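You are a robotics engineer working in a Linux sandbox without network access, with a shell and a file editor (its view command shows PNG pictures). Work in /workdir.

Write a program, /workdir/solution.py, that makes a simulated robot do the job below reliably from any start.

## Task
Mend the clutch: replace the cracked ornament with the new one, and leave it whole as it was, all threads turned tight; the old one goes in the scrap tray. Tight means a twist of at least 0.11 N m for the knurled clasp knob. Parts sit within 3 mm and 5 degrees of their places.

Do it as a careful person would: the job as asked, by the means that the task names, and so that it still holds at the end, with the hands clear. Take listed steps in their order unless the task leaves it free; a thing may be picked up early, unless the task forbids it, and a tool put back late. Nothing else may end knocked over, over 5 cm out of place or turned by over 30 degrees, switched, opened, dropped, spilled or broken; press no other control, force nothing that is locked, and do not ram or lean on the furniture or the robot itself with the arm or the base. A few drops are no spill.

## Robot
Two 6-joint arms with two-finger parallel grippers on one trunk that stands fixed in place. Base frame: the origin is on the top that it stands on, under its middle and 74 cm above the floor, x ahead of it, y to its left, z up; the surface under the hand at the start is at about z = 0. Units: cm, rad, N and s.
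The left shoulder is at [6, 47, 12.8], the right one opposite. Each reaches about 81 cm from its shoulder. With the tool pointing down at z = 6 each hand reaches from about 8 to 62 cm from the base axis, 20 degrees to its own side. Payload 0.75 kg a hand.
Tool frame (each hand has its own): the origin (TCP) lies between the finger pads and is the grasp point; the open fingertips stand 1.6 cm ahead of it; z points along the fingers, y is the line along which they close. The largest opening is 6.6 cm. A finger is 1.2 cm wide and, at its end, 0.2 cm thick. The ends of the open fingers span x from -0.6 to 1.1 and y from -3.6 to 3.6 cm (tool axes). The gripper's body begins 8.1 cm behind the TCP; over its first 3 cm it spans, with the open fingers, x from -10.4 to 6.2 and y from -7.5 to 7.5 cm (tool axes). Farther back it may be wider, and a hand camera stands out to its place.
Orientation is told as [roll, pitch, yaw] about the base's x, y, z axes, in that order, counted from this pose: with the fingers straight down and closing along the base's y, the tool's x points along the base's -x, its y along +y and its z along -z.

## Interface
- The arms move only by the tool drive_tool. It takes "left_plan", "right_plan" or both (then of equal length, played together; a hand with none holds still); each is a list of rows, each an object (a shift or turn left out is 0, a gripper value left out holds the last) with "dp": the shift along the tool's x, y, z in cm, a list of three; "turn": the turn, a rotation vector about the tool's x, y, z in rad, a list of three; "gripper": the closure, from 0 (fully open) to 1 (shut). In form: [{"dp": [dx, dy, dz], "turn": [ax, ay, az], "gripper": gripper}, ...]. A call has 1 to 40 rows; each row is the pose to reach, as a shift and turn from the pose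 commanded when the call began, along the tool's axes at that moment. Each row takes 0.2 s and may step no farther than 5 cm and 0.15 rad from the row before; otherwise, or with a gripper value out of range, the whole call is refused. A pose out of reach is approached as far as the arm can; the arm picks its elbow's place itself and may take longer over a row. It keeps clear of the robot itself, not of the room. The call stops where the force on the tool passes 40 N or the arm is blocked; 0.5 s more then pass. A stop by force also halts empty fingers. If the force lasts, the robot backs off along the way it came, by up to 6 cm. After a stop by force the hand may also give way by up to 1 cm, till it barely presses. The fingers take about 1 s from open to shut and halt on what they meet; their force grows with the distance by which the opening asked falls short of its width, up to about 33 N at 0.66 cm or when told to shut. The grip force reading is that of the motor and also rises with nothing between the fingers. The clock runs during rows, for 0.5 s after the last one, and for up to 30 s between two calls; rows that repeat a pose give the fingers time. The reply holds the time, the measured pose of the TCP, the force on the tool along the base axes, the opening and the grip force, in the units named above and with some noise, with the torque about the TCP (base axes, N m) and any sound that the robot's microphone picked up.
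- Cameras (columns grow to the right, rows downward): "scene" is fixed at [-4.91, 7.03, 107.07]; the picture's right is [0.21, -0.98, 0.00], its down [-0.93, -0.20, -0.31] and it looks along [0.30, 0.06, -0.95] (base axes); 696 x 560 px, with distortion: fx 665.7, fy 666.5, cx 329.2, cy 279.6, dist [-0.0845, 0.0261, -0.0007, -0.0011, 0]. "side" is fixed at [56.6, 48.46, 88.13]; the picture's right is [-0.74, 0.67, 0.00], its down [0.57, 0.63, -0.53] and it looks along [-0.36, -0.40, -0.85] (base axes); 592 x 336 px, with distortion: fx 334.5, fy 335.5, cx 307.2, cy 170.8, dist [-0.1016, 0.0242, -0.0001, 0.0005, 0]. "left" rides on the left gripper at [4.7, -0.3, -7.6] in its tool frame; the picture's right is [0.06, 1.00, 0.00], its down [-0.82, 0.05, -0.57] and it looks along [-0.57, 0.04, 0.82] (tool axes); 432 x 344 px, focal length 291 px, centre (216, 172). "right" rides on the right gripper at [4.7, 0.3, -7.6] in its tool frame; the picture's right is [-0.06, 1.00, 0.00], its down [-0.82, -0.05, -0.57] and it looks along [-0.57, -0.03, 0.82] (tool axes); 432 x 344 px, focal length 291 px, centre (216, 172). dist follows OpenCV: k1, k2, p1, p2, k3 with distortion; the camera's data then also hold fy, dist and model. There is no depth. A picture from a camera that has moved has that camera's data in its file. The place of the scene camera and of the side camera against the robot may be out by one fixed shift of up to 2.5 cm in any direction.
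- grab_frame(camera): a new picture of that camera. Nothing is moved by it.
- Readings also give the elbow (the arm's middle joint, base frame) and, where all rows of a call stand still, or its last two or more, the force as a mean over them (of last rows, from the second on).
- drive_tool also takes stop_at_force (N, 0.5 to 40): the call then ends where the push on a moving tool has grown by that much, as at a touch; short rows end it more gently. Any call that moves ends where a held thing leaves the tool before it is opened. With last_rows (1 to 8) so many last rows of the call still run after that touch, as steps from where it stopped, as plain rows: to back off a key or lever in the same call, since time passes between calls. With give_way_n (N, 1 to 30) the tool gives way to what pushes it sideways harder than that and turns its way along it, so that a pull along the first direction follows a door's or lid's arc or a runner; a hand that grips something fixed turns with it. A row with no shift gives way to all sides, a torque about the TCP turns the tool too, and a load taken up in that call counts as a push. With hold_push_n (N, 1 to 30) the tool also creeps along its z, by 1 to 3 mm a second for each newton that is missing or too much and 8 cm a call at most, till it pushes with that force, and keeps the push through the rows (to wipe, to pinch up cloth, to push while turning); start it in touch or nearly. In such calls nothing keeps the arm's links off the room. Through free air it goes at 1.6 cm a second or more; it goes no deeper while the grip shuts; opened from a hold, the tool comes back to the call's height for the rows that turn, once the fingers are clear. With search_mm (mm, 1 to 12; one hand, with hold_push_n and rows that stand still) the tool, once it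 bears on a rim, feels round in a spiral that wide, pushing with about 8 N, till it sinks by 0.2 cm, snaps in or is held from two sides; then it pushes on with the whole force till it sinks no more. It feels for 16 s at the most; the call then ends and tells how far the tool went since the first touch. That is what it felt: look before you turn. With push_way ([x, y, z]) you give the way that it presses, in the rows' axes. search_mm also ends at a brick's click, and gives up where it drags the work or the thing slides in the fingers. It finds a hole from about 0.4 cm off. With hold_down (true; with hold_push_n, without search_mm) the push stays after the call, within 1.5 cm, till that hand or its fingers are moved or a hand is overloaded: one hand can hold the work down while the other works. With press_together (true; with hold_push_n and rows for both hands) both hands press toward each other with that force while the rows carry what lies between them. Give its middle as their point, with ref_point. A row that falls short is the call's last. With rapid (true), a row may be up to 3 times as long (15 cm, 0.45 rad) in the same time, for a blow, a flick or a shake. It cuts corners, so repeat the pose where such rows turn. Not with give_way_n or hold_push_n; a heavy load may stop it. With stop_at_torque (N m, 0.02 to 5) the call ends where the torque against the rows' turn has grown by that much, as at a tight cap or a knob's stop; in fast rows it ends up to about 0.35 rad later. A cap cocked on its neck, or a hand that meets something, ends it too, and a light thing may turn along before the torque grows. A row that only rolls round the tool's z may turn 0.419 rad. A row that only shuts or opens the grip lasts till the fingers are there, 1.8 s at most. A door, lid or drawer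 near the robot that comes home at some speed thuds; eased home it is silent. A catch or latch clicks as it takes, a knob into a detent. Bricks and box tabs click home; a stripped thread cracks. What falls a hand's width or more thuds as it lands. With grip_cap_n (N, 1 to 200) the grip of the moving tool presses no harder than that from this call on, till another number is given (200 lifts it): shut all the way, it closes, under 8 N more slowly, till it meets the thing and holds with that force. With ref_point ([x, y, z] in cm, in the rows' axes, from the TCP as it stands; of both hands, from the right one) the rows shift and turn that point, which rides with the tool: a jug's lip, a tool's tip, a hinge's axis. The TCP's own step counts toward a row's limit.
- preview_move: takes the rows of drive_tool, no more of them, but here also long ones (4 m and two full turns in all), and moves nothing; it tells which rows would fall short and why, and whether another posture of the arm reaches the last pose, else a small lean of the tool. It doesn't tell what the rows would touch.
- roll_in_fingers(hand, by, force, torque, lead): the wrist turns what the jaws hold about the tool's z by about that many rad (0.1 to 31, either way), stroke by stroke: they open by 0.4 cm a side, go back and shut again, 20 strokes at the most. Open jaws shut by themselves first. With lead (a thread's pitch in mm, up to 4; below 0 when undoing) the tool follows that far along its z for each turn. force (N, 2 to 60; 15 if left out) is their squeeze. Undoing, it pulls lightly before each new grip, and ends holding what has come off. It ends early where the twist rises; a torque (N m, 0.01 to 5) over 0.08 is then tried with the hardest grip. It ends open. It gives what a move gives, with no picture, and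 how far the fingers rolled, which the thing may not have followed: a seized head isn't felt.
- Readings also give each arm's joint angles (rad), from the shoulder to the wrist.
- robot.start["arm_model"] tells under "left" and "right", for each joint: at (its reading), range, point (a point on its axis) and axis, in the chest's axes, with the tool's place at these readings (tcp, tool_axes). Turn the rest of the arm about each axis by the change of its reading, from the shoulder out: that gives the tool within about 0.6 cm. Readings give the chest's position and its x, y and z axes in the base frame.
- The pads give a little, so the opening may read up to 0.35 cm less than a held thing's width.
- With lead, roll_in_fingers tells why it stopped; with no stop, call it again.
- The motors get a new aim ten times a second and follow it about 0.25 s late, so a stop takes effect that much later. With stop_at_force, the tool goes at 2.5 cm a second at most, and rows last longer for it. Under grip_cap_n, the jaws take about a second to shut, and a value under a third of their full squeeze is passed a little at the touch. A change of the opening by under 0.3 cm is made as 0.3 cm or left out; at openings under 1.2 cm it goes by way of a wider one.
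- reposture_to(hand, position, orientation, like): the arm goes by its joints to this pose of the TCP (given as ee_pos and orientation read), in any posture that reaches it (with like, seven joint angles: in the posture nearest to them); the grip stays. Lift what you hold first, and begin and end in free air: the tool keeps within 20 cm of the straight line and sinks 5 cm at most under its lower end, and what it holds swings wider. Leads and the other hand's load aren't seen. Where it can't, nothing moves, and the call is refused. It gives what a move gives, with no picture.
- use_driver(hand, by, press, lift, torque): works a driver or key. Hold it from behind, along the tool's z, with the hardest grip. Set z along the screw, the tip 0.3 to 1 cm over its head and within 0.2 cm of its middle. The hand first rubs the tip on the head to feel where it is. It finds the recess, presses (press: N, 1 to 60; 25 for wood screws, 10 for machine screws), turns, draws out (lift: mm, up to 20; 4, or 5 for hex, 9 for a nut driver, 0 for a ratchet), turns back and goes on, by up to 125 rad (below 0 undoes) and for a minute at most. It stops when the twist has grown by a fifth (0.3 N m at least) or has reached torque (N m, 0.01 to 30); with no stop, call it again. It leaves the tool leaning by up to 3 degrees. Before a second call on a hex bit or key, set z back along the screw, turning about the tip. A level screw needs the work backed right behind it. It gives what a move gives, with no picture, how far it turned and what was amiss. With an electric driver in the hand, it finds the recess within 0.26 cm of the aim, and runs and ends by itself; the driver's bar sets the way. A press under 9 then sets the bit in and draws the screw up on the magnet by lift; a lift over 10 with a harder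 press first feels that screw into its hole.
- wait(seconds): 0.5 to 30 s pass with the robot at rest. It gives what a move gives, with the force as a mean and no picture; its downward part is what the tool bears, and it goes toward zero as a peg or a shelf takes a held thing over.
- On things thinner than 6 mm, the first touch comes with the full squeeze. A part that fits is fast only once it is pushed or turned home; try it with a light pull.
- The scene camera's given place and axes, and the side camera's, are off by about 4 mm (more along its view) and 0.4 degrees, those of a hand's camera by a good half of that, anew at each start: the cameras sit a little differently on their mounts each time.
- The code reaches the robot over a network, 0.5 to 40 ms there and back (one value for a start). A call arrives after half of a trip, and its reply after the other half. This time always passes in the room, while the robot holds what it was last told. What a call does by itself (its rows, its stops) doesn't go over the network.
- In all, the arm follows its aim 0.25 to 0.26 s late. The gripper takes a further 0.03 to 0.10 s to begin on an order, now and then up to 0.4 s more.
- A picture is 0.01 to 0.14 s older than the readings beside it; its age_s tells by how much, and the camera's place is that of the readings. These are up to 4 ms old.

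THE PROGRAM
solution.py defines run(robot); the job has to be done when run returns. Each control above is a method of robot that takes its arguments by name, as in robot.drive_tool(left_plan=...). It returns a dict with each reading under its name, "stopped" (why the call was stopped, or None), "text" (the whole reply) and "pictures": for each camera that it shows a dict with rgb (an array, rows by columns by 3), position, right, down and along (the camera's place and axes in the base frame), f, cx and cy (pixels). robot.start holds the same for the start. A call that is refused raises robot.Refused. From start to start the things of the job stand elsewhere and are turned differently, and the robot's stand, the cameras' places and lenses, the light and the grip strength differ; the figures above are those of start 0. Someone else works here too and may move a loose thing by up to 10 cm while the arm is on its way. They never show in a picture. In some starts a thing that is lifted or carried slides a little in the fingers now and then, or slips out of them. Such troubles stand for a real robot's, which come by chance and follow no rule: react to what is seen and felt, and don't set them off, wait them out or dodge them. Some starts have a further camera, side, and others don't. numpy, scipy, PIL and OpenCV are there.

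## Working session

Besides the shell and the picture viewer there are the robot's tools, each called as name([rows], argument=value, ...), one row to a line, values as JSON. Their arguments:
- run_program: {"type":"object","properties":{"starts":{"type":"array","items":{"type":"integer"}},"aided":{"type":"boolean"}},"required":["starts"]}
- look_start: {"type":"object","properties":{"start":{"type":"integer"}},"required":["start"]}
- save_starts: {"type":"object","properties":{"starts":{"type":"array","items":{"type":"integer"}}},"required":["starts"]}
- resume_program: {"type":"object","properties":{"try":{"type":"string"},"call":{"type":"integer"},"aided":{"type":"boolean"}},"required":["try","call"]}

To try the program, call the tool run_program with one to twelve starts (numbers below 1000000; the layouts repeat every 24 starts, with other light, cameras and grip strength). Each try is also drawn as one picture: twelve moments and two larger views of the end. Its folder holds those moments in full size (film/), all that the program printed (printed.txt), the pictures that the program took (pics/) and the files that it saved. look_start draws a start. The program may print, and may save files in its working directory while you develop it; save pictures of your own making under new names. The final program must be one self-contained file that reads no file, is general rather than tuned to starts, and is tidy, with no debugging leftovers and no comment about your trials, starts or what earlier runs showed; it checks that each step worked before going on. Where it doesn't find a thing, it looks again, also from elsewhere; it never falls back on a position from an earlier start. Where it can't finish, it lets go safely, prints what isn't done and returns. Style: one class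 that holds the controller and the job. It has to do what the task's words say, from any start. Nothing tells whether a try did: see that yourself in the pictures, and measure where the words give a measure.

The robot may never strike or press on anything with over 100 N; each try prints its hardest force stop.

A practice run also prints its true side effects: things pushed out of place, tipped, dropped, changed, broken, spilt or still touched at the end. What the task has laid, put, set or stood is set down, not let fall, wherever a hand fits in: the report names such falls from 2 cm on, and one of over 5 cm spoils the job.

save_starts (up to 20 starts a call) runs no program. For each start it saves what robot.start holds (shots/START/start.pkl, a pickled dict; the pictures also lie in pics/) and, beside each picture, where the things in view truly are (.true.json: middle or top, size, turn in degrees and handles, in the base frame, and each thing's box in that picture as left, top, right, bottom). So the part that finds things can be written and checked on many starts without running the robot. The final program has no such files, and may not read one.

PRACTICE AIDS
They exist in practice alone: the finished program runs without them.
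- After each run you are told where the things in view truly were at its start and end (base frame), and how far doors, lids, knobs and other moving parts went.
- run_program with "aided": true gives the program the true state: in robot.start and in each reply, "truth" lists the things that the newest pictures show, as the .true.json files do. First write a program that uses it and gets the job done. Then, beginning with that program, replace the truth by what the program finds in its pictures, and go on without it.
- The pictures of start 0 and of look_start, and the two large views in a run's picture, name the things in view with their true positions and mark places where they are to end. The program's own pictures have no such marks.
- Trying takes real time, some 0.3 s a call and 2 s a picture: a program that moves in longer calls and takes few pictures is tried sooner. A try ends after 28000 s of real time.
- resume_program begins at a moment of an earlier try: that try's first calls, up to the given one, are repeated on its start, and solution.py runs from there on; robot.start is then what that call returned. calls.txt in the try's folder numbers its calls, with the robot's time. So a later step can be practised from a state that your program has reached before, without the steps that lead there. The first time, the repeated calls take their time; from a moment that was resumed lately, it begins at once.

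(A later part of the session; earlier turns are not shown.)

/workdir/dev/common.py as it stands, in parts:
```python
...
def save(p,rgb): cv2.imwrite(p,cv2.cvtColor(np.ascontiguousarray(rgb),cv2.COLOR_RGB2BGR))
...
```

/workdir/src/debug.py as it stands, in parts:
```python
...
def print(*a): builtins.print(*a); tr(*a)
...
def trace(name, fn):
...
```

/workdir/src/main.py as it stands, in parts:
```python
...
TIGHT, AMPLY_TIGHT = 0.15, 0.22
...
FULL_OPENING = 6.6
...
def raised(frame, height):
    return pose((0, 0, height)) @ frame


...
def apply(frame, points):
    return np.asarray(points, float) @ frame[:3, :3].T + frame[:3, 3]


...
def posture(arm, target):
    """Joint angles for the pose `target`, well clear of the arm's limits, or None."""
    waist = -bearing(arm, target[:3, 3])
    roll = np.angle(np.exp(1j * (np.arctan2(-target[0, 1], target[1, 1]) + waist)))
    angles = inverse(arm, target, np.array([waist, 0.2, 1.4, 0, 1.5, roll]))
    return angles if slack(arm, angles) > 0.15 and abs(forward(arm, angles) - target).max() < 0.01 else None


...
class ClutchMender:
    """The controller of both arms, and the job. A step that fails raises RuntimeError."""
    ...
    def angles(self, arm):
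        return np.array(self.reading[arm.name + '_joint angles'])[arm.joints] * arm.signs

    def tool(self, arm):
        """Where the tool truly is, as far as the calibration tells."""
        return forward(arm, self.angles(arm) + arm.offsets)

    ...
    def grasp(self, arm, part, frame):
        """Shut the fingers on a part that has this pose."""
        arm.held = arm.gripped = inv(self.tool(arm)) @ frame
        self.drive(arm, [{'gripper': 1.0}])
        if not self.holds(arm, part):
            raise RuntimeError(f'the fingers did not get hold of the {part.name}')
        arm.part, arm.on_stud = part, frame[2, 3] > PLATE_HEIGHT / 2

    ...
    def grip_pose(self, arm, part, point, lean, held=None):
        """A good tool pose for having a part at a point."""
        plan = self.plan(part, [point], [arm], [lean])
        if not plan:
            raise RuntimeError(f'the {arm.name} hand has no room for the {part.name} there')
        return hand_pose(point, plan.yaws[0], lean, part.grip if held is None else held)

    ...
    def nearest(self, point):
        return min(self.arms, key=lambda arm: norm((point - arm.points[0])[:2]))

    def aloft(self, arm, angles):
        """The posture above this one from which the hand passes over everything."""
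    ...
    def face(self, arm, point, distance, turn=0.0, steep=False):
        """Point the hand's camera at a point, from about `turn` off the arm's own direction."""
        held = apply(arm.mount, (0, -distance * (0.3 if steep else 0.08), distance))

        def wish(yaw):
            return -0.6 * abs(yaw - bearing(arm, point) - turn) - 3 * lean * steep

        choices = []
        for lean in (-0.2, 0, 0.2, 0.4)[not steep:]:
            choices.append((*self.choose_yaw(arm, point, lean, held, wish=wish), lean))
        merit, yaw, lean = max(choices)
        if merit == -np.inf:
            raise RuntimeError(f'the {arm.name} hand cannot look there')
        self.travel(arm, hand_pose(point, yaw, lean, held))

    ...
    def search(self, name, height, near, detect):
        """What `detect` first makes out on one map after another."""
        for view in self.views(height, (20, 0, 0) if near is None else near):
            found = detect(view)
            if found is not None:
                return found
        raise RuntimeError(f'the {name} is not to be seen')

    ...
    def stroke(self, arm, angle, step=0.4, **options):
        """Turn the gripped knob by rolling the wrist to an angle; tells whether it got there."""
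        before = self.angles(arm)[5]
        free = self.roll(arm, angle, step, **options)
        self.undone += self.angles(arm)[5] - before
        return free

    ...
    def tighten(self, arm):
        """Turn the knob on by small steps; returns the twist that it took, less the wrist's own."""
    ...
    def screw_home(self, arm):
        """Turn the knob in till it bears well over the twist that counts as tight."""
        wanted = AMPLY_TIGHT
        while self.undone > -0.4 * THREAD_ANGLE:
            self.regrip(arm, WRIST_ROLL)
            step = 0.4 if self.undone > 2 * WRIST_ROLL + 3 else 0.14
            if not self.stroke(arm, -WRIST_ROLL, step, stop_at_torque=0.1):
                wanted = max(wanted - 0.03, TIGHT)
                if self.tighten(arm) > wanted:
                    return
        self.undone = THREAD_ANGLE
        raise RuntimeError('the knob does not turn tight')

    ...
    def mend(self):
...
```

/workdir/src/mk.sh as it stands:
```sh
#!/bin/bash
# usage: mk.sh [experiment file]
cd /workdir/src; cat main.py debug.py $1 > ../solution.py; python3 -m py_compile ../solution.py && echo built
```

run_program(starts=[83,84,85,86,87,88,89,90,91,92,93,94], aided=true)

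```text
start 83: the program ran to its end; ended at 474 s after 408 calls; force stops 0; side effects: none; picture: runs/031_start83/film.png
truly, at the start (base frame, cm): ornament middle [30.8, -15.4, 1.0], turned -24.0 degrees; knurled clasp knob middle [29.0, 10.0, 15.1], turned -90.0 degrees; cracked ornament middle [29.0, 10.0, 13.1], turned -90.0 degrees; scrap tray top [24.2, 35.5, 0.4], turned -68.0 degrees; box clutch middle [29.0, 10.0, 8.0], turned -90.0 degrees; scrap tray middle [24.2, 35.5, 1.3], turned -68.0 degrees; leaflet middle [61.0, 12.0, 13.3], turned -92.0 degrees
truly, at the end (base frame, cm): ornament middle [29.0, 10.1, 13.1], turned 29.0 degrees; knurled clasp knob middle [29.0, 10.1, 15.1], turned 68.0 degrees; cracked ornament middle [24.0, 35.5, 1.4], turned -117.0 degrees; scrap tray top [24.5, 36.2, 0.4], turned -69.0 degrees; scrap tray middle [24.5, 36.2, 1.3], turned -69.0 degrees; box clutch middle [29.0, 10.1, 8.0], turned -91.0 degrees
      [362-378 t444] tighten(left) -> 0.16
      [385-401 t464] tighten(left) -> 0.19
The clutch is mended.
real 481 cpu 18 sim 474.0

start 84: the program ran to its end; ended at 457 s after 385 calls; force stops 0; side effects: none; picture: runs/031_start84/film.png
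truly, at the start (base frame, cm): ornament middle [15.7, -19.0, 1.0], turned 71.0 degrees; knurled clasp knob middle [29.0, 0.0, 15.1], turned -90.0 degrees; cracked ornament middle [29.0, 0.0, 13.1], turned -90.0 degrees; scrap tray top [21.6, 22.2, 0.4], turned -93.0 degrees; box clutch middle [29.0, 0.0, 8.0], turned -90.0 degrees; scrap tray middle [21.6, 22.2, 1.3], turned -93.0 degrees; leaflet middle [66.4, -2.2, 13.3], turned -92.0 degrees
truly, at the end (base frame, cm): ornament middle [29.0, 0.0, 13.1], turned -4.0 degrees; knurled clasp knob middle [29.0, 0.0, 15.1], turned -81.0 degrees; cracked ornament middle [21.9, 20.8, 1.4], turned -154.0 degrees; scrap tray top [21.6, 22.2, 0.4], turned -93.0 degrees; scrap tray middle [21.6, 22.2, 1.3], turned -93.0 degrees
      [352-377 t446] tighten(right) -> 0.23
The clutch is mended.
real 440 cpu 19 sim 456.6

start 85: the program ran to its end; ended at 466 s after 376 calls; force stops 0; side effects: none; picture: runs/031_start85/film.png
truly, at the start (base frame, cm): ornament middle [6.4, -16.5, 1.0], turned -71.0 degrees; knurled clasp knob middle [24.0, -10.0, 15.1], turned -90.0 degrees; cracked ornament middle [24.0, -10.0, 13.1], turned -90.0 degrees; scrap tray top [39.6, 17.4, 0.4], turned -72.0 degrees; box clutch middle [24.0, -10.0, 8.0], turned -90.0 degrees; scrap tray middle [39.6, 17.4, 1.3], turned -72.0 degrees; leaflet middle [62.3, -1.1, 13.3], turned -92.0 degrees
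truly, at the end (base frame, cm): ornament middle [24.0, -9.9, 13.1], turned -153.0 degrees; knurled clasp knob middle [24.0, -10.0, 15.1], turned -76.0 degrees; cracked ornament middle [39.8, 16.8, 1.4], turned -59.0 degrees; scrap tray top [39.3, 17.5, 0.4], turned -72.0 degrees; box clutch middle [24.0, -10.0, 8.0], turned -91.0 degrees; scrap tray middle [39.3, 17.5, 1.3], turned -72.0 degrees; repair ticket middle [60.4, -43.0, 3.1], turned -90.0 degrees
      [353-369 t456] tighten(right) -> 0.22
The clutch is mended.
real 448 cpu 20 sim 465.8

start 86: the program ran to its end; ended at 508 s after 416 calls; force stops 0; side effects: none; picture: runs/031_start86/film.png
truly, at the start (base frame, cm): ornament middle [17.5, -3.0, 1.0], turned -149.0 degrees; knurled clasp knob middle [29.0, 0.0, 15.1], turned -90.0 degrees; cracked ornament middle [29.0, 0.0, 13.1], turned -90.0 degrees; scrap tray top [22.8, 34.3, 0.4], turned -97.0 degrees; box clutch middle [29.0, 0.0, 8.0], turned -90.0 degrees; scrap tray middle [22.8, 34.3, 1.3], turned -97.0 degrees; leaflet middle [64.4, 3.2, 13.3], turned -83.0 degrees
truly, at the end (base frame, cm): ornament middle [29.0, 0.0, 13.1], turned 30.0 degrees; knurled clasp knob middle [28.9, 0.1, 15.1], turned 68.0 degrees; cracked ornament middle [23.8, 34.6, 1.4], turned -103.0 degrees; scrap tray top [22.8, 34.3, 0.4], turned -97.0 degrees; scrap tray middle [22.8, 34.3, 1.3], turned -97.0 degrees
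      [365-381 t474] tighten(left) -> 0.13
      [388-408 t497] tighten(left) -> 0.22
The clutch is mended.
real 481 cpu 23 sim 508.0

start 87: the program ran to its end; ended at 437 s after 358 calls; force stops 0; side effects: none; picture: runs/031_start87/film.png
truly, at the start (base frame, cm): ornament middle [24.2, 23.3, 1.0], turned 167.0 degrees; knurled clasp knob middle [11.0, 10.0, 15.1], turned 90.0 degrees; cracked ornament middle [11.0, 10.0, 13.1], turned 90.0 degrees; scrap tray top [18.4, -19.5, 0.4], turned 57.0 degrees; box clutch middle [11.0, 10.0, 8.0], turned 90.0 degrees; scrap tray middle [18.4, -19.5, 1.3], turned 57.0 degrees
truly, at the end (base frame, cm): ornament middle [11.0, 10.0, 13.1], turned -150.0 degrees; knurled clasp knob middle [11.0, 10.0, 15.1], turned -90.0 degrees; cracked ornament middle [18.2, -19.4, 1.4], turned 7.0 degrees; scrap tray top [18.4, -19.5, 0.4], turned 57.0 degrees; scrap tray middle [18.4, -19.5, 1.3], turned 57.0 degrees; box clutch middle [11.0, 10.0, 8.0], turned 89.0 degrees
      [331-351 t427] tighten(left) -> 0.27
The clutch is mended.
real 426 cpu 17 sim 436.6

start 88: the program ran to its end; ended at 469 s after 398 calls; force stops 0; side effects: none; picture: runs/031_start88/film.png
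truly, at the start (base frame, cm): ornament middle [33.0, -17.1, 1.0], turned -160.0 degrees; knurled clasp knob middle [29.0, 0.0, 15.1], turned -90.0 degrees; cracked ornament middle [29.0, 0.0, 13.1], turned -90.0 degrees; scrap tray top [22.0, 22.8, 0.4], turned -79.0 degrees; box clutch middle [29.0, 0.0, 8.0], turned -90.0 degrees; scrap tray middle [22.0, 22.8, 1.3], turned -79.0 degrees; leaflet middle [58.2, 1.6, 13.3], turned -71.0 degrees
truly, at the end (base frame, cm): ornament middle [29.0, 0.1, 13.1], turned 149.0 degrees; knurled clasp knob middle [29.0, 0.0, 15.1], turned -88.0 degrees; cracked ornament middle [22.6, 22.6, 1.4], turned -134.0 degrees; scrap tray top [22.0, 22.8, 0.4], turned -79.0 degrees; scrap tray middle [22.0, 22.8, 1.3], turned -79.0 degrees
      [376-390 t458] tighten(right) -> 0.26
The clutch is mended.
real 450 cpu 25 sim 468.7

start 89: the program ran to its end; ended at 444 s after 387 calls; force stops 0; side effects: none; picture: runs/031_start89/film.png
truly, at the start (base frame, cm): ornament middle [21.2, 8.9, 1.0], turned 57.0 degrees; knurled clasp knob middle [11.0, 10.0, 15.1], turned 90.0 degrees; cracked ornament middle [11.0, 10.0, 13.1], turned 90.0 degrees; scrap tray top [1.6, -13.6, 0.4], turned 89.0 degrees; box clutch middle [11.0, 10.0, 8.0], turned 90.0 degrees
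truly, at the end (base frame, cm): ornament middle [11.0, 10.1, 13.1], turned 61.0 degrees; knurled clasp knob middle [11.0, 10.1, 15.1], turned -61.0 degrees; cracked ornament middle [1.4, -13.5, 1.4], turned -80.0 degrees; scrap tray top [1.6, -13.6, 0.4], turned 89.0 degrees; box clutch middle [11.0, 10.1, 8.0], turned 89.0 degrees
      [351-380 t436] tighten(left) -> 0.22
The clutch is mended.
real 446 cpu 17 sim 444.0

start 90: the program ran to its end; ended at 453 s after 358 calls; force stops 0; side effects: none; picture: runs/031_start90/film.png
truly, at the start (base frame, cm): ornament middle [33.5, -11.4, 1.0], turned 124.0 degrees; knurled clasp knob middle [24.0, 0.0, 15.1], turned -90.0 degrees; cracked ornament middle [24.0, 0.0, 13.1], turned -90.0 degrees; scrap tray top [40.6, 17.2, 0.4], turned -60.0 degrees; box clutch middle [24.0, 0.0, 8.0], turned -90.0 degrees; scrap tray middle [40.6, 17.2, 1.3], turned -60.0 degrees; leaflet middle [62.2, 7.4, 13.3], turned -93.0 degrees; repair ticket middle [60.4, -33.0, 3.1], turned -90.0 degrees
truly, at the end (base frame, cm): ornament middle [24.0, -0.1, 13.1], turned 122.0 degrees; knurled clasp knob middle [24.0, 0.0, 15.1], turned -80.0 degrees; cracked ornament middle [40.5, 17.1, 1.4], turned -116.0 degrees; scrap tray top [40.4, 17.2, 0.4], turned -60.0 degrees; scrap tray middle [40.4, 17.2, 1.3], turned -60.0 degrees; repair ticket middle [60.4, -33.0, 3.1], turned -90.0 degrees
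      [336-350 t442] tighten(right) -> 0.25
The clutch is mended.
real 442 cpu 19 sim 453.4

start 91: the program ran to its end; ended at 478 s after 398 calls; force stops 0; side effects: none; picture: runs/031_start91/film.png
truly, at the start (base frame, cm): ornament middle [18.3, -28.3, 1.0], turned -76.0 degrees; knurled clasp knob middle [29.0, 0.0, 15.1], turned -90.0 degrees; cracked ornament middle [29.0, 0.0, 13.1], turned -90.0 degrees; scrap tray top [36.8, 31.1, 0.4], turned -102.0 degrees; box clutch middle [29.0, 0.0, 8.0], turned -90.0 degrees; scrap tray middle [36.8, 31.1, 1.3], turned -102.0 degrees; leaflet middle [58.2, 6.6, 13.3], turned -81.0 degrees
truly, at the end (base frame, cm): ornament middle [29.0, 0.0, 13.1], turned -153.0 degrees; knurled clasp knob middle [29.0, 0.0, 15.1], turned -83.0 degrees; cracked ornament middle [37.0, 30.4, 1.4], turned -89.0 degrees; scrap tray top [36.8, 31.1, 0.4], turned -102.0 degrees; scrap tray middle [36.8, 31.1, 1.3], turned -102.0 degrees
      [340-358 t440] tighten(right) -> 0.18
      [365-390 t468] tighten(right) -> 0.22
The clutch is mended.
real 466 cpu 19 sim 478.0

start 92: the program ran to its end; ended at 563 s after 484 calls; force stops 0; side effects: none; picture: runs/031_start92/film.png
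truly, at the start (base frame, cm): ornament middle [27.2, -21.2, 1.0], turned -13.0 degrees; knurled clasp knob middle [24.0, 5.0, 15.1], turned -90.0 degrees; cracked ornament middle [24.0, 5.0, 13.1], turned -90.0 degrees; scrap tray top [40.6, 32.2, 0.4], turned -59.0 degrees; box clutch middle [24.0, 5.0, 8.0], turned -90.0 degrees; scrap tray middle [40.6, 32.2, 1.3], turned -59.0 degrees; leaflet middle [64.1, 8.9, 13.3], turned -95.0 degrees
truly, at the end (base frame, cm): ornament middle [23.9, 5.1, 13.1], turned -113.0 degrees; knurled clasp knob middle [24.0, 5.1, 15.1], turned 65.0 degrees; cracked ornament middle [40.9, 31.5, 1.4], turned -115.0 degrees; scrap tray top [40.6, 32.2, 0.4], turned -59.0 degrees; scrap tray middle [40.6, 32.2, 1.3], turned -59.0 degrees; repair ticket middle [60.4, -28.0, 3.1], turned -90.0 degrees
      [381-400 t488] tighten(left) -> 0.09
      [406-424 t509] tighten(left) -> 0.15
      [430-447 t528] tighten(left) -> 0.12
      [456-477 t553] tighten(left) -> 0.25
The clutch is mended.
real 536 cpu 25 sim 562.8

start 93: the program ran to its end; ended at 452 s after 372 calls; force stops 0; side effects: none; picture: runs/031_start93/film.png
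truly, at the start (base frame, cm): ornament middle [22.1, -19.7, 1.0], turned -97.0 degrees; knurled clasp knob middle [29.0, 0.0, 15.1], turned -90.0 degrees; cracked ornament middle [29.0, 0.0, 13.1], turned -90.0 degrees; scrap tray top [39.4, 22.3, 0.4], turned -101.0 degrees; box clutch middle [29.0, 0.0, 8.0], turned -90.0 degrees; scrap tray middle [39.4, 22.3, 1.3], turned -101.0 degrees; leaflet middle [61.3, 6.3, 13.3], turned -79.0 degrees
truly, at the end (base frame, cm): ornament middle [29.1, -0.1, 13.1], turned 149.0 degrees; knurled clasp knob middle [29.0, -0.1, 15.1], turned -64.0 degrees; cracked ornament middle [38.8, 21.6, 1.4], turned 118.0 degrees; scrap tray top [39.4, 22.3, 0.4], turned -101.0 degrees; scrap tray middle [39.4, 22.3, 1.3], turned -101.0 degrees
      [347-364 t441] tighten(right) -> 0.23
The clutch is mended.
real 426 cpu 19 sim 452.1

start 94: the program ran to its end; ended at 520 s after 419 calls; force stops 0; side effects: none; picture: runs/031_start94/film.png
truly, at the start (base frame, cm): ornament middle [35.2, -7.8, 1.0], turned 77.0 degrees; knurled clasp knob middle [24.0, -5.0, 15.1], turned -90.0 degrees; cracked ornament middle [24.0, -5.0, 13.1], turned -90.0 degrees; scrap tray top [30.8, 27.5, 0.4], turned -92.0 degrees; box clutch middle [24.0, -5.0, 8.0], turned -90.0 degrees; scrap tray middle [30.8, 27.5, 1.3], turned -92.0 degrees; leaflet middle [57.5, 5.8, 13.3], turned -78.0 degrees
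truly, at the end (base frame, cm): ornament middle [24.0, -5.0, 13.1], turned 30.0 degrees; knurled clasp knob middle [24.0, -5.0, 15.1], turned 64.0 degrees; cracked ornament middle [31.5, 26.7, 1.4], turned 59.0 degrees; scrap tray top [30.8, 27.5, 0.4], turned -92.0 degrees; scrap tray middle [30.8, 27.5, 1.3], turned -92.0 degrees; repair ticket middle [60.4, -38.0, 3.1], turned -90.0 degrees
      [392-412 t510] tighten(right) -> 0.27
The clutch is mended.
real 485 cpu 23 sim 519.5
```

```bash
cd /workdir; cat > dev/t1.py <<'E'
import sys,re,glob
for d in sys.argv[1:]:
    L=open(f'/workdir/runs/{d}/trace.txt').read().splitlines()
    print(d); cur=[]; 
    idx=[i for i,l in enumerate(L) if 'tighten(' in l]
    for i in idx:
        j=i-1; rows=[]
        while 'grasp(' not in L[j]: j-=1
        k=j-1
        while 'stroke(' not in L[k]: k-=1
        def f(l):
            m=re.search(r'yaw (\S+) cl \[.*?\] (\d+)',l); u=re.search(r'undone (\S+) tw (\S+) open (\S+)',l); r=re.search(r' rel \[(.*?)\]',l)
            return (m.group(1)[:-2] if m else '?'),u.group(2),u.group(3),(r.group(1) if r else '')
        print('  stop',f(L[k])[:3],'grasp',f(L[j]))
        print('    ',' '.join(f'{f(l)[0]}:{f(l)[1]}' for l in L[j+1:i] if 'stroke(' in l),'=>',L[i].split('->')[1])
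E
python3 dev/t1.py 031_start83 031_start92 031_start86 031_start91 029_start68 029_start57 031_start89 031_start87 029_start71 029_start59
```

```text
031_start83
  stop ('74', '-0.24', '2.38') grasp ('74', '0.09', '2.41', '0.1  0.04 3.02')
     73:0.29 73:0.23 73:0.22 73:0.15 =>  0.16
  stop ('70', '-0.24', '2.36') grasp ('70', '0.07', '2.39', '-0.02  0.11  3.02')
     68:0.34 68:0.26 68:0.31 68:0.19 =>  0.19
031_start92
  stop ('71', '-0.24', '2.37') grasp ('71', '0.07', '2.42', '-0.03 -0.04  2.96')
     71:0.20 71:0.15 71:0.10 71:0.06 =>  0.09
  stop ('70', '-0.27', '2.37') grasp ('70', '0.05', '2.42', '-0.03  0.04  3.01')
     69:0.24 69:0.20 69:0.15 69:0.10 =>  0.15
  stop ('68', '-0.22', '2.37') grasp ('68', '0.04', '2.42', ' 0.03 -0.09  3.07')
     67:0.20 67:0.22 67:0.20 67:0.15 67:0.14 67:0.05 =>  0.12
  stop ('68', '-0.22', '2.37') grasp ('68', '0.05', '2.42', ' 0.06 -0.16  3.01')
     68:0.20 67:0.18 67:0.16 67:0.14 67:0.10 67:0.09 67:0.20 67:0.31 65:0.37 =>  0.25
031_start86
  stop ('69', '-0.28', '2.39') grasp ('69', '0.03', '2.42', ' 0.15 -0.18  3.03')
     69:0.22 68:0.18 68:0.18 68:0.02 =>  0.13
  stop ('72', '-0.22', '2.35') grasp ('72', '0.04', '2.39', '0.01 0.01 3.02')
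     72:0.17 72:0.15 72:0.11 72:0.08 72:0.13 71:0.30 68:0.31 =>  0.22
031_start91
  stop ('-77', '-0.14', '2.32') grasp ('-77', '0.09', '2.41', '-0.17  0.1   2.96')
     -77:0.25 -77:0.28 -77:0.26 -77:0.23 -77:0.22 -77:0.15 =>  0.18
  stop ('-81', '-0.38', '2.3') grasp ('-81', '0.10', '2.41', '-0.03  0.04  3.02')
     -83:0.32 -83:0.30 -83:0.28 -83:0.26 -83:0.24 -83:0.27 -83:0.26 -83:0.26 -83:0.22 -83:0.34 -83:0.32 =>  0.22
029_start68
  stop ('70', '-0.29', '2.38') grasp ('70', '0.12', '2.42', '-0.01 -0.03  3.02')
     68:0.29 68:0.27 68:0.24 68:0.20 68:0.14 =>  0.19
029_start57
  stop ('69', '-0.28', '2.39') grasp ('69', '0.05', '2.39', ' 0.17 -0.14  3.02')
     69:0.27 68:0.22 68:0.17 69:0.10 =>  0.15
  stop ('64', '-0.38', '2.36') grasp ('64', '0.06', '2.39', ' 0.01 -0.05  3.08')
     63:0.37 63:0.34 =>  0.27
031_start89
  stop ('-58', '-0.26', '2.3') grasp ('-58', '0.05', '2.37', ' 0.01 -0.05  3.02')
     -59:0.29 -59:0.32 -60:0.32 -60:0.33 -60:0.32 -60:0.32 -60:0.31 -60:0.26 -60:0.23 -60:0.26 -60:0.26 -60:0.28 -60:0.30 -61:0.27 -61:0.26 -61:0.24 =>  0.22
031_start87
  stop ('-83', '-0.18', '2.36') grasp ('-83', '0.11', '2.4', ' 0.16 -0.07  2.96')
     -85:0.27 -87:0.32 -87:0.23 -87:0.22 -87:0.26 -87:0.28 -88:0.33 -90:0.39 =>  0.27
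029_start71
  stop ('-174', '-0.34', '2.38') grasp ('-174', '-0.02', '2.34', '-0.11 -0.13  3.22')
     -176:0.39 -179:0.42 =>  0.34
029_start59
  stop ('57', '-0.24', '2.35') grasp ('57', '0.08', '2.29', ' 0.11 -0.04  3.02')
     55:0.38 52:0.43 =>  0.32
```

```bash
cd /workdir; ls runs/030_start83 runs/030_start83/pics | head -80 | tr '\n' ' '; echo; grep -n "scene\|side" runs/030_start83/calls.txt | cut -c1-100; grep -n "scene\|side" runs/030_start84/calls.txt | cut -c1-100; grep "grab" runs/030_start83/calls.txt | cut -c1-60 | sed -n 20,40p
```

```text
runs/030_start83: calls.txt film film.png pics printed.txt solution.py  runs/030_start83/pics: 000_left.json 000_left.png 000_right.json 000_right.png 000_scene.json 000_scene.png 000_side.json 000_side.png 005_scene.json 005_scene.png 006_scene.json 006_scene.png 007_scene.json 007_scene.png 009_left.json 009_left.png 011_left.json 011_left.png 014_left.json 014_left.png 016_left.json 016_left.png 021_left.json 021_left.png 033_left.json 033_left.png 110_left.json 110_left.png 115_left.json 115_left.png 143_left.json 143_left.png 145_left.json 145_left.png 158_left.json 158_left.png 172_left.json 172_left.png 176_left.json 176_left.png 194_left.json 194_left.png 197_scene.json 197_scene.png 201_left.json 201_left.png 206_left.json 206_left.png 210_left.json 210_left.png 217_left.json 217_left.png 225_left.json 225_left.png 227_left.json 227_left.png 230_scene.json 230_scene.png 234_left.json 234_left.png 239_left.json 239_left.png 243_left.json 243_left.png 251_left.json 251_left.png 254_left.json 254_left.png 259_left.json 259_left.png 262_left.json 
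177 222.2 s grab_frame
181 225.1 s grab_frame
187 235.8 s grab_frame
194 248.4 s grab_frame
196 251.2 s grab_frame
199 256.0 s grab_frame
203 265.4 s grab_frame
207 272.2 s grab_frame
211 275.3 s grab_frame
219 281.2 s grab_frame
222 284.3 s grab_frame
226 291.3 s grab_frame
229 293.3 s grab_frame
237 298.8 s grab_frame
248 306.5 s grab_frame
264 322.5 s grab_frame
269 327.7 s grab_frame
273 332.9 s grab_frame
276 337.8 s grab_frame
282 341.6 s grab_frame
285 344.4 s grab_frame
```

```bash
cd /workdir; ls runs/030_start83/pics/*.png | xargs -n1 basename | tr '\n' ' '; echo; ls runs/030_start84/pics/*.png | xargs -n1 basename | tr '\n' ' '; python3 - <<'E'
from PIL import Image
import glob
def sheet(files,out):
    ims=[Image.open(f).convert('RGB').resize((432,344)) for f in files]
    W=Image.new('RGB',(432*3,344*((len(ims)+2)//3)))
    for i,im in enumerate(ims): W.paste(im,(432*(i%3),344*(i//3)))
    W.save(out)
p='runs/030_start83/pics/'
sheet([p+n+'.png' for n in ('197_scene','201_left','206_left','210_left','217_left','230_scene')],'/tmp/m.png')
E
```

```text
000_left.png 000_right.png 000_scene.png 000_side.png 005_scene.png 006_scene.png 007_scene.png 009_left.png 011_left.png 014_left.png 016_left.png 021_left.png 033_left.png 110_left.png 115_left.png 143_left.png 145_left.png 158_left.png 172_left.png 176_left.png 194_left.png 197_scene.png 201_left.png 206_left.png 210_left.png 217_left.png 225_left.png 227_left.png 230_scene.png 234_left.png 239_left.png 243_left.png 251_left.png 254_left.png 259_left.png 262_left.png 270_left.png 282_left.png 299_left.png 304_left.png 308_left.png 311_left.png 318_left.png 321_left.png 326_left.png 328_left.png 338_left.png 350_left.png 360_left.png 368_left.png 439_left.png 
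000_left.png 000_right.png 000_scene.png 000_side.png 004_scene.png 005_scene.png 006_scene.png 008_right.png 010_right.png 013_right.png 015_right.png 020_right.png 031_right.png 114_right.png 117_right.png 141_left.png 144_left.png 146_left.png 149_left.png 154_left.png 156_left.png 167_left.png 179_left.png 184_left.png 202_left.png 205_scene.png 209_right.png 214_right.png 221_left.png 224_left.png 227_scene.png 231_right.png 236_right.png 239_right.png 245_right.png 248_right.png 253_right.png 256_right.png 263_right.png 271_right.png 287_right.png 293_right.png 297_right.png 302_right.png 308_right.png 311_right.png 316_right.png 322_right.png 330_right.png 349_right.png 356_right.png 360_right.png 442_right.png 
```

View /tmp/m.png

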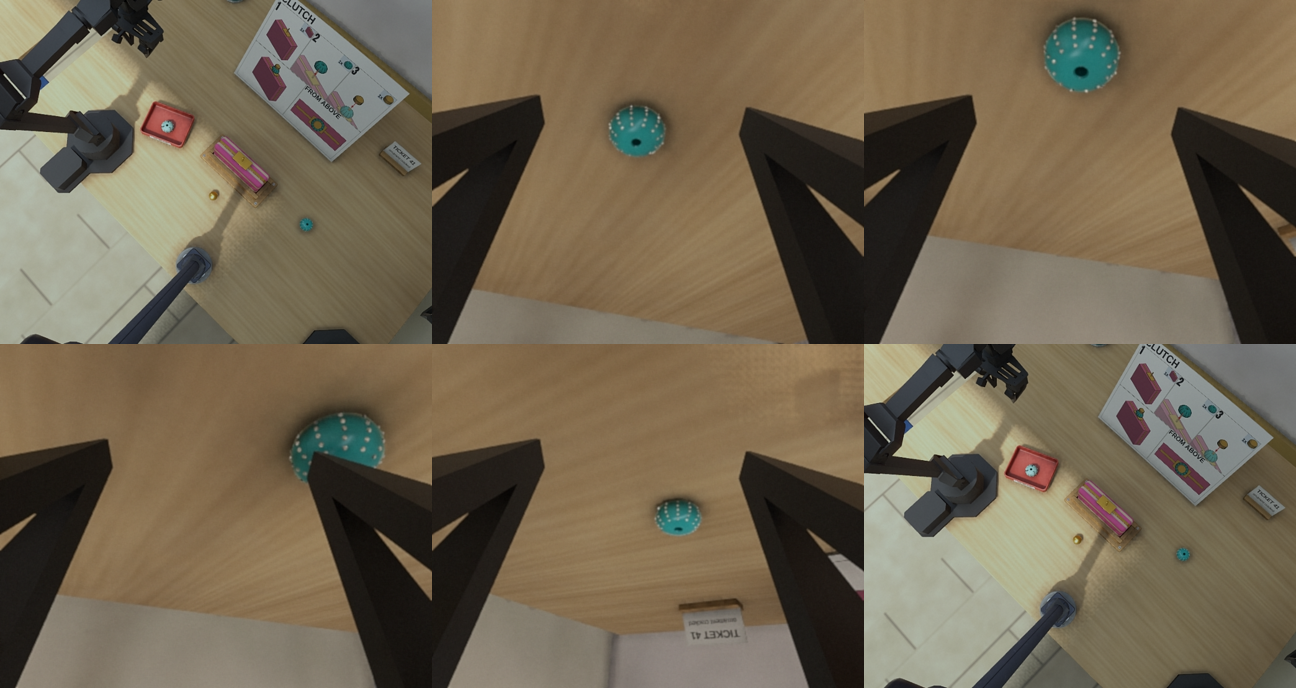

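```bash
cd /workdir/dev; cat > f1.py <<'E'
import sys,pickle,warnings; warnings.simplefilter('ignore')
sys.path.insert(0,'/workdir/src')
from main import *
import main as M
from multiprocessing import Pool
def load(run):
    job=ClutchMender.__new__(ClutchMender); vars(job).update(pickle.load(open(f'/workdir/runs/{run}/job.pkl','rb')))
    job.travel=lambda arm,t: job.aloft(arm,posture(arm,t))
    job.knob.place=None; job.old.place=None
    return job
job=load(sys.argv[1]); part=job.new if len(sys.argv)<3 else job.knob
job.new.place=None
def cell(p):
    p=np.array([*p,1.0]); part.place=p
    goal=apply(job.clutch,(0,0,part.seat))
    plan=job.plan(part,[p,goal],job.arms) if part is job.new else job.plan(part,[p,goal],[job.nearest(goal)],[0])
    first=plan or job.plan(part,[p],job.arms)
    if not first: return '.'
    for d,steep in ((20,False),(14,True)):
        try: job.face(first.arm,p,d,0,steep)
        except RuntimeError as e: return 'S' if steep else 'X'
    try: job.aloft(first.arm,posture(first.arm,raised(job.grip_pose(first.arm,part,p,first.lean),3)))
    except RuntimeError: return 'A'
    return first.arm.name[0] if plan else '+'
ys=np.arange(42,-43,-3); xs=np.arange(51,-7,-3)
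with Pool() as P: R=P.map(cell,[(x,y) for x in xs for y in ys])
print('clutch',job.clutch[:2,3],'tray',job.tray[:2,3])
for i,x in enumerate(xs): print(f'{x:3d}',' '.join(R[i*len(ys):(i+1)*len(ys)]))
E
nproc; time python3 f1.py 031_start83
```

```text
2
Still running in the background as job /tmp/bash_jobs.1000/246f2d6a4a94 (pid 8511).
```

```bash
cat /tmp/bash_jobs.1000/246f2d6a4a94/stdout /tmp/bash_jobs.1000/246f2d6a4a94/stderr
```

```text
2
clutch [27.41996143  8.9893774 ] tray [22.80505139 34.20178376]
 51 l l . . . . . . . . . . . . . . . . . r r r r r r r r r r
 48 l l l . . . . . . . . . . . . . . . . r r r r r r r r r r
 45 l l l l l l l l l l l l l l l l l r r r r r r r r r r r r
 42 l l l l l l l l l l l l l l l l l l l r r r r r r r r r r
 39 l l l l l l l l l l l l l l l l l l l S r r r r r r r r r
 36 l l l l l l l l l l l l l l l l l l l l r r r r r r r r r
 33 l l l l l l l l . . . . . . l l l l l l S r r r r r r r r
 30 l l l l l l l l . . . . . . . r l l l l l r r r r r r r r
 27 l l l l l l l l . . . . . . . . l l l l l r r r r r r r r
 24 l l l l l l l l . . . . . . . r l l l l l S r r r r r r r
 21 l l l l l l l l l l l l l l l l l l l l l S r r r r r r r
 18 l l l l l l l l l l l l l l l l l l l l l l r r r r r r r
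 15 l l l l l l l l l l l l l l l l l l l l l l r r r r r r r
 12 l l l l l l l l l l l l l l l l l l l l l l r r r r r r r
  9 l l l l l l l l l l l l l l l l l l l l l l r r r r r r A
  6 l l l l l l l l l l l l l . . . l l l l l l r r r r r r A
  3 l l l l l l l l l l l l . . . . . r l l l l r r r r r r A
  0 l l l l l l l l l l l l . . . . . r r r l r r r r r r r r
 -3 . l l l l l l l l l l . . . . . . . r r r r r r r r r r r
 -6 . . . . . . . . . . . . . . . . . . . . . . + r r r r r r

real	11m7.117s
user	21m27.116s
sys	0m0.371s
```

```bash
cd /workdir; cat > dev/sheet.py <<'E'
import sys
from PIL import Image
p=f'/workdir/runs/{sys.argv[1]}/pics/'
ims=[Image.open(p+n+'.png').convert('RGB').resize((432,344)) for n in sys.argv[2:]]
W=Image.new('RGB',(432*3,344*((len(ims)+2)//3)))
for i,im in enumerate(ims): W.paste(im,(432*(i%3),344*(i//3)))
W.save('/tmp/m.png')
E
python3 dev/sheet.py 030_start84 205_scene 209_right 214_right 221_left 224_left 227_scene
```

```text
(no output)
```

View /tmp/m.png

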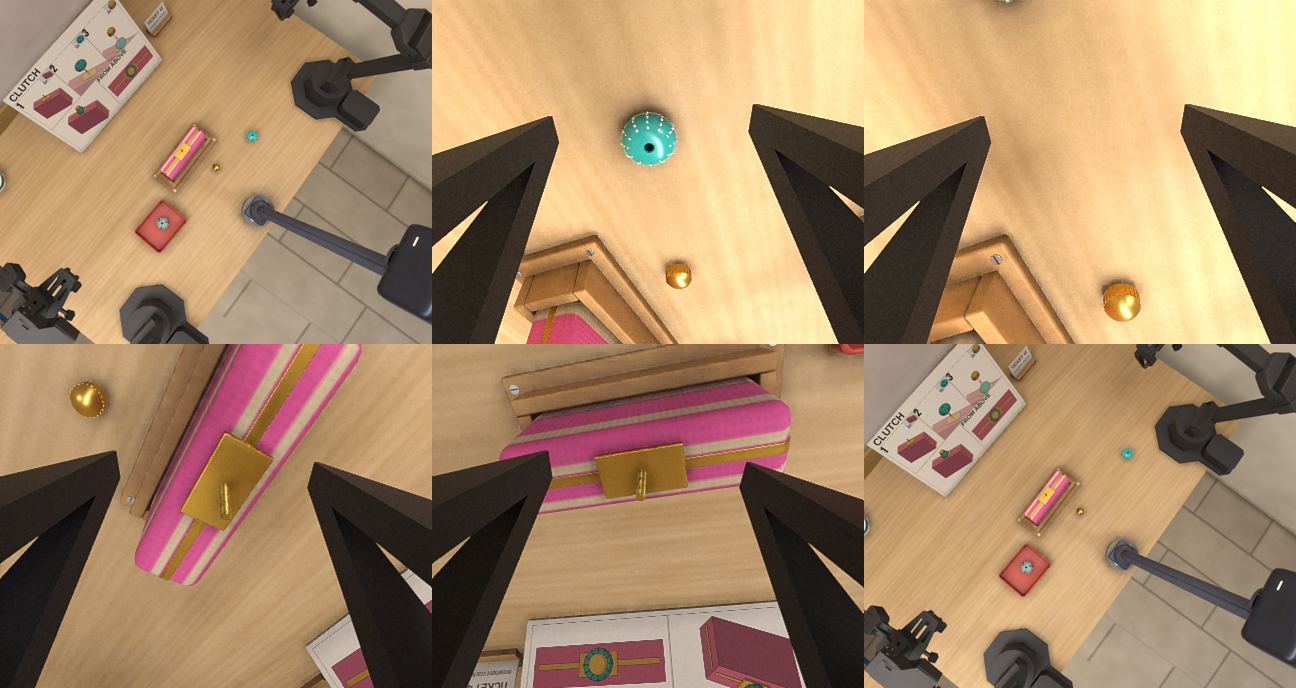

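```bash
cd /workdir; python3 - <<'E'
p='src/main.py'; s=open(p).read()
s=s.replace("for lean in (-0.2, 0, 0.2, 0.4)[not steep:]:","for lean in (-0.2, 0, 0.2, 0.4, 0.6)[not steep:]:")
s=s.replace("wanted = max(wanted - 0.03, TIGHT)","wanted = max(wanted - 0.015, TIGHT)")
open(p,'w').write(s)
E
cat > src/e6.py <<'E'


# practice only: let each carried part fall once, somewhere on its way
import random
def experiment(job):
    rng = random.Random(int(abs(job.robot.start['pictures']['scene']['position'][0]) * 1000))
    drive = job.drive; state = dict(done=set(), gone=0.0, key=None, at=0)
    def spoiled(arm, rows, **options):
        if arm.part and not arm.on_stud and 'dp' in rows[0]:
            key = (arm.part.name, arm.part is job.knob and job.new.place is not None)
            if key != state['key']: state.update(key=key, gone=0.0, at=rng.uniform(3, 22) if key in (('knob', False), ('cracked ornament', False)) else rng.uniform(12, 32))
            if key not in state['done']:
                last = np.zeros(3)
                for i, row in enumerate(rows):
                    state['gone'] += norm(np.array(row['dp']) - last); last = np.array(row['dp'])
                    if state['gone'] > state['at']:
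                        state['done'].add(key); rows = [dict(r) for r in rows[:i + 2]]
                        rows[i]['gripper'] = max(0.0, 1 - (arm.part.width + 1.2) / FULL_OPENING); rows += rows[-1:] * 2
                        part = arm.part; n = len(job.robot.log) - job.robot.__dict__.get('extra', 0)
                        try: return drive(arm, rows, **options)
                        finally:
                            arm.command = job.angles(arm)
                            print('   DROP', n, key[0], (job.tool(arm) - job.clutch)[:3, 3].round())
        return drive(arm, rows, **options)
    job.drive = spoiled
    job.mend()
E
src/mk.sh e6.py
```

```text
built
```

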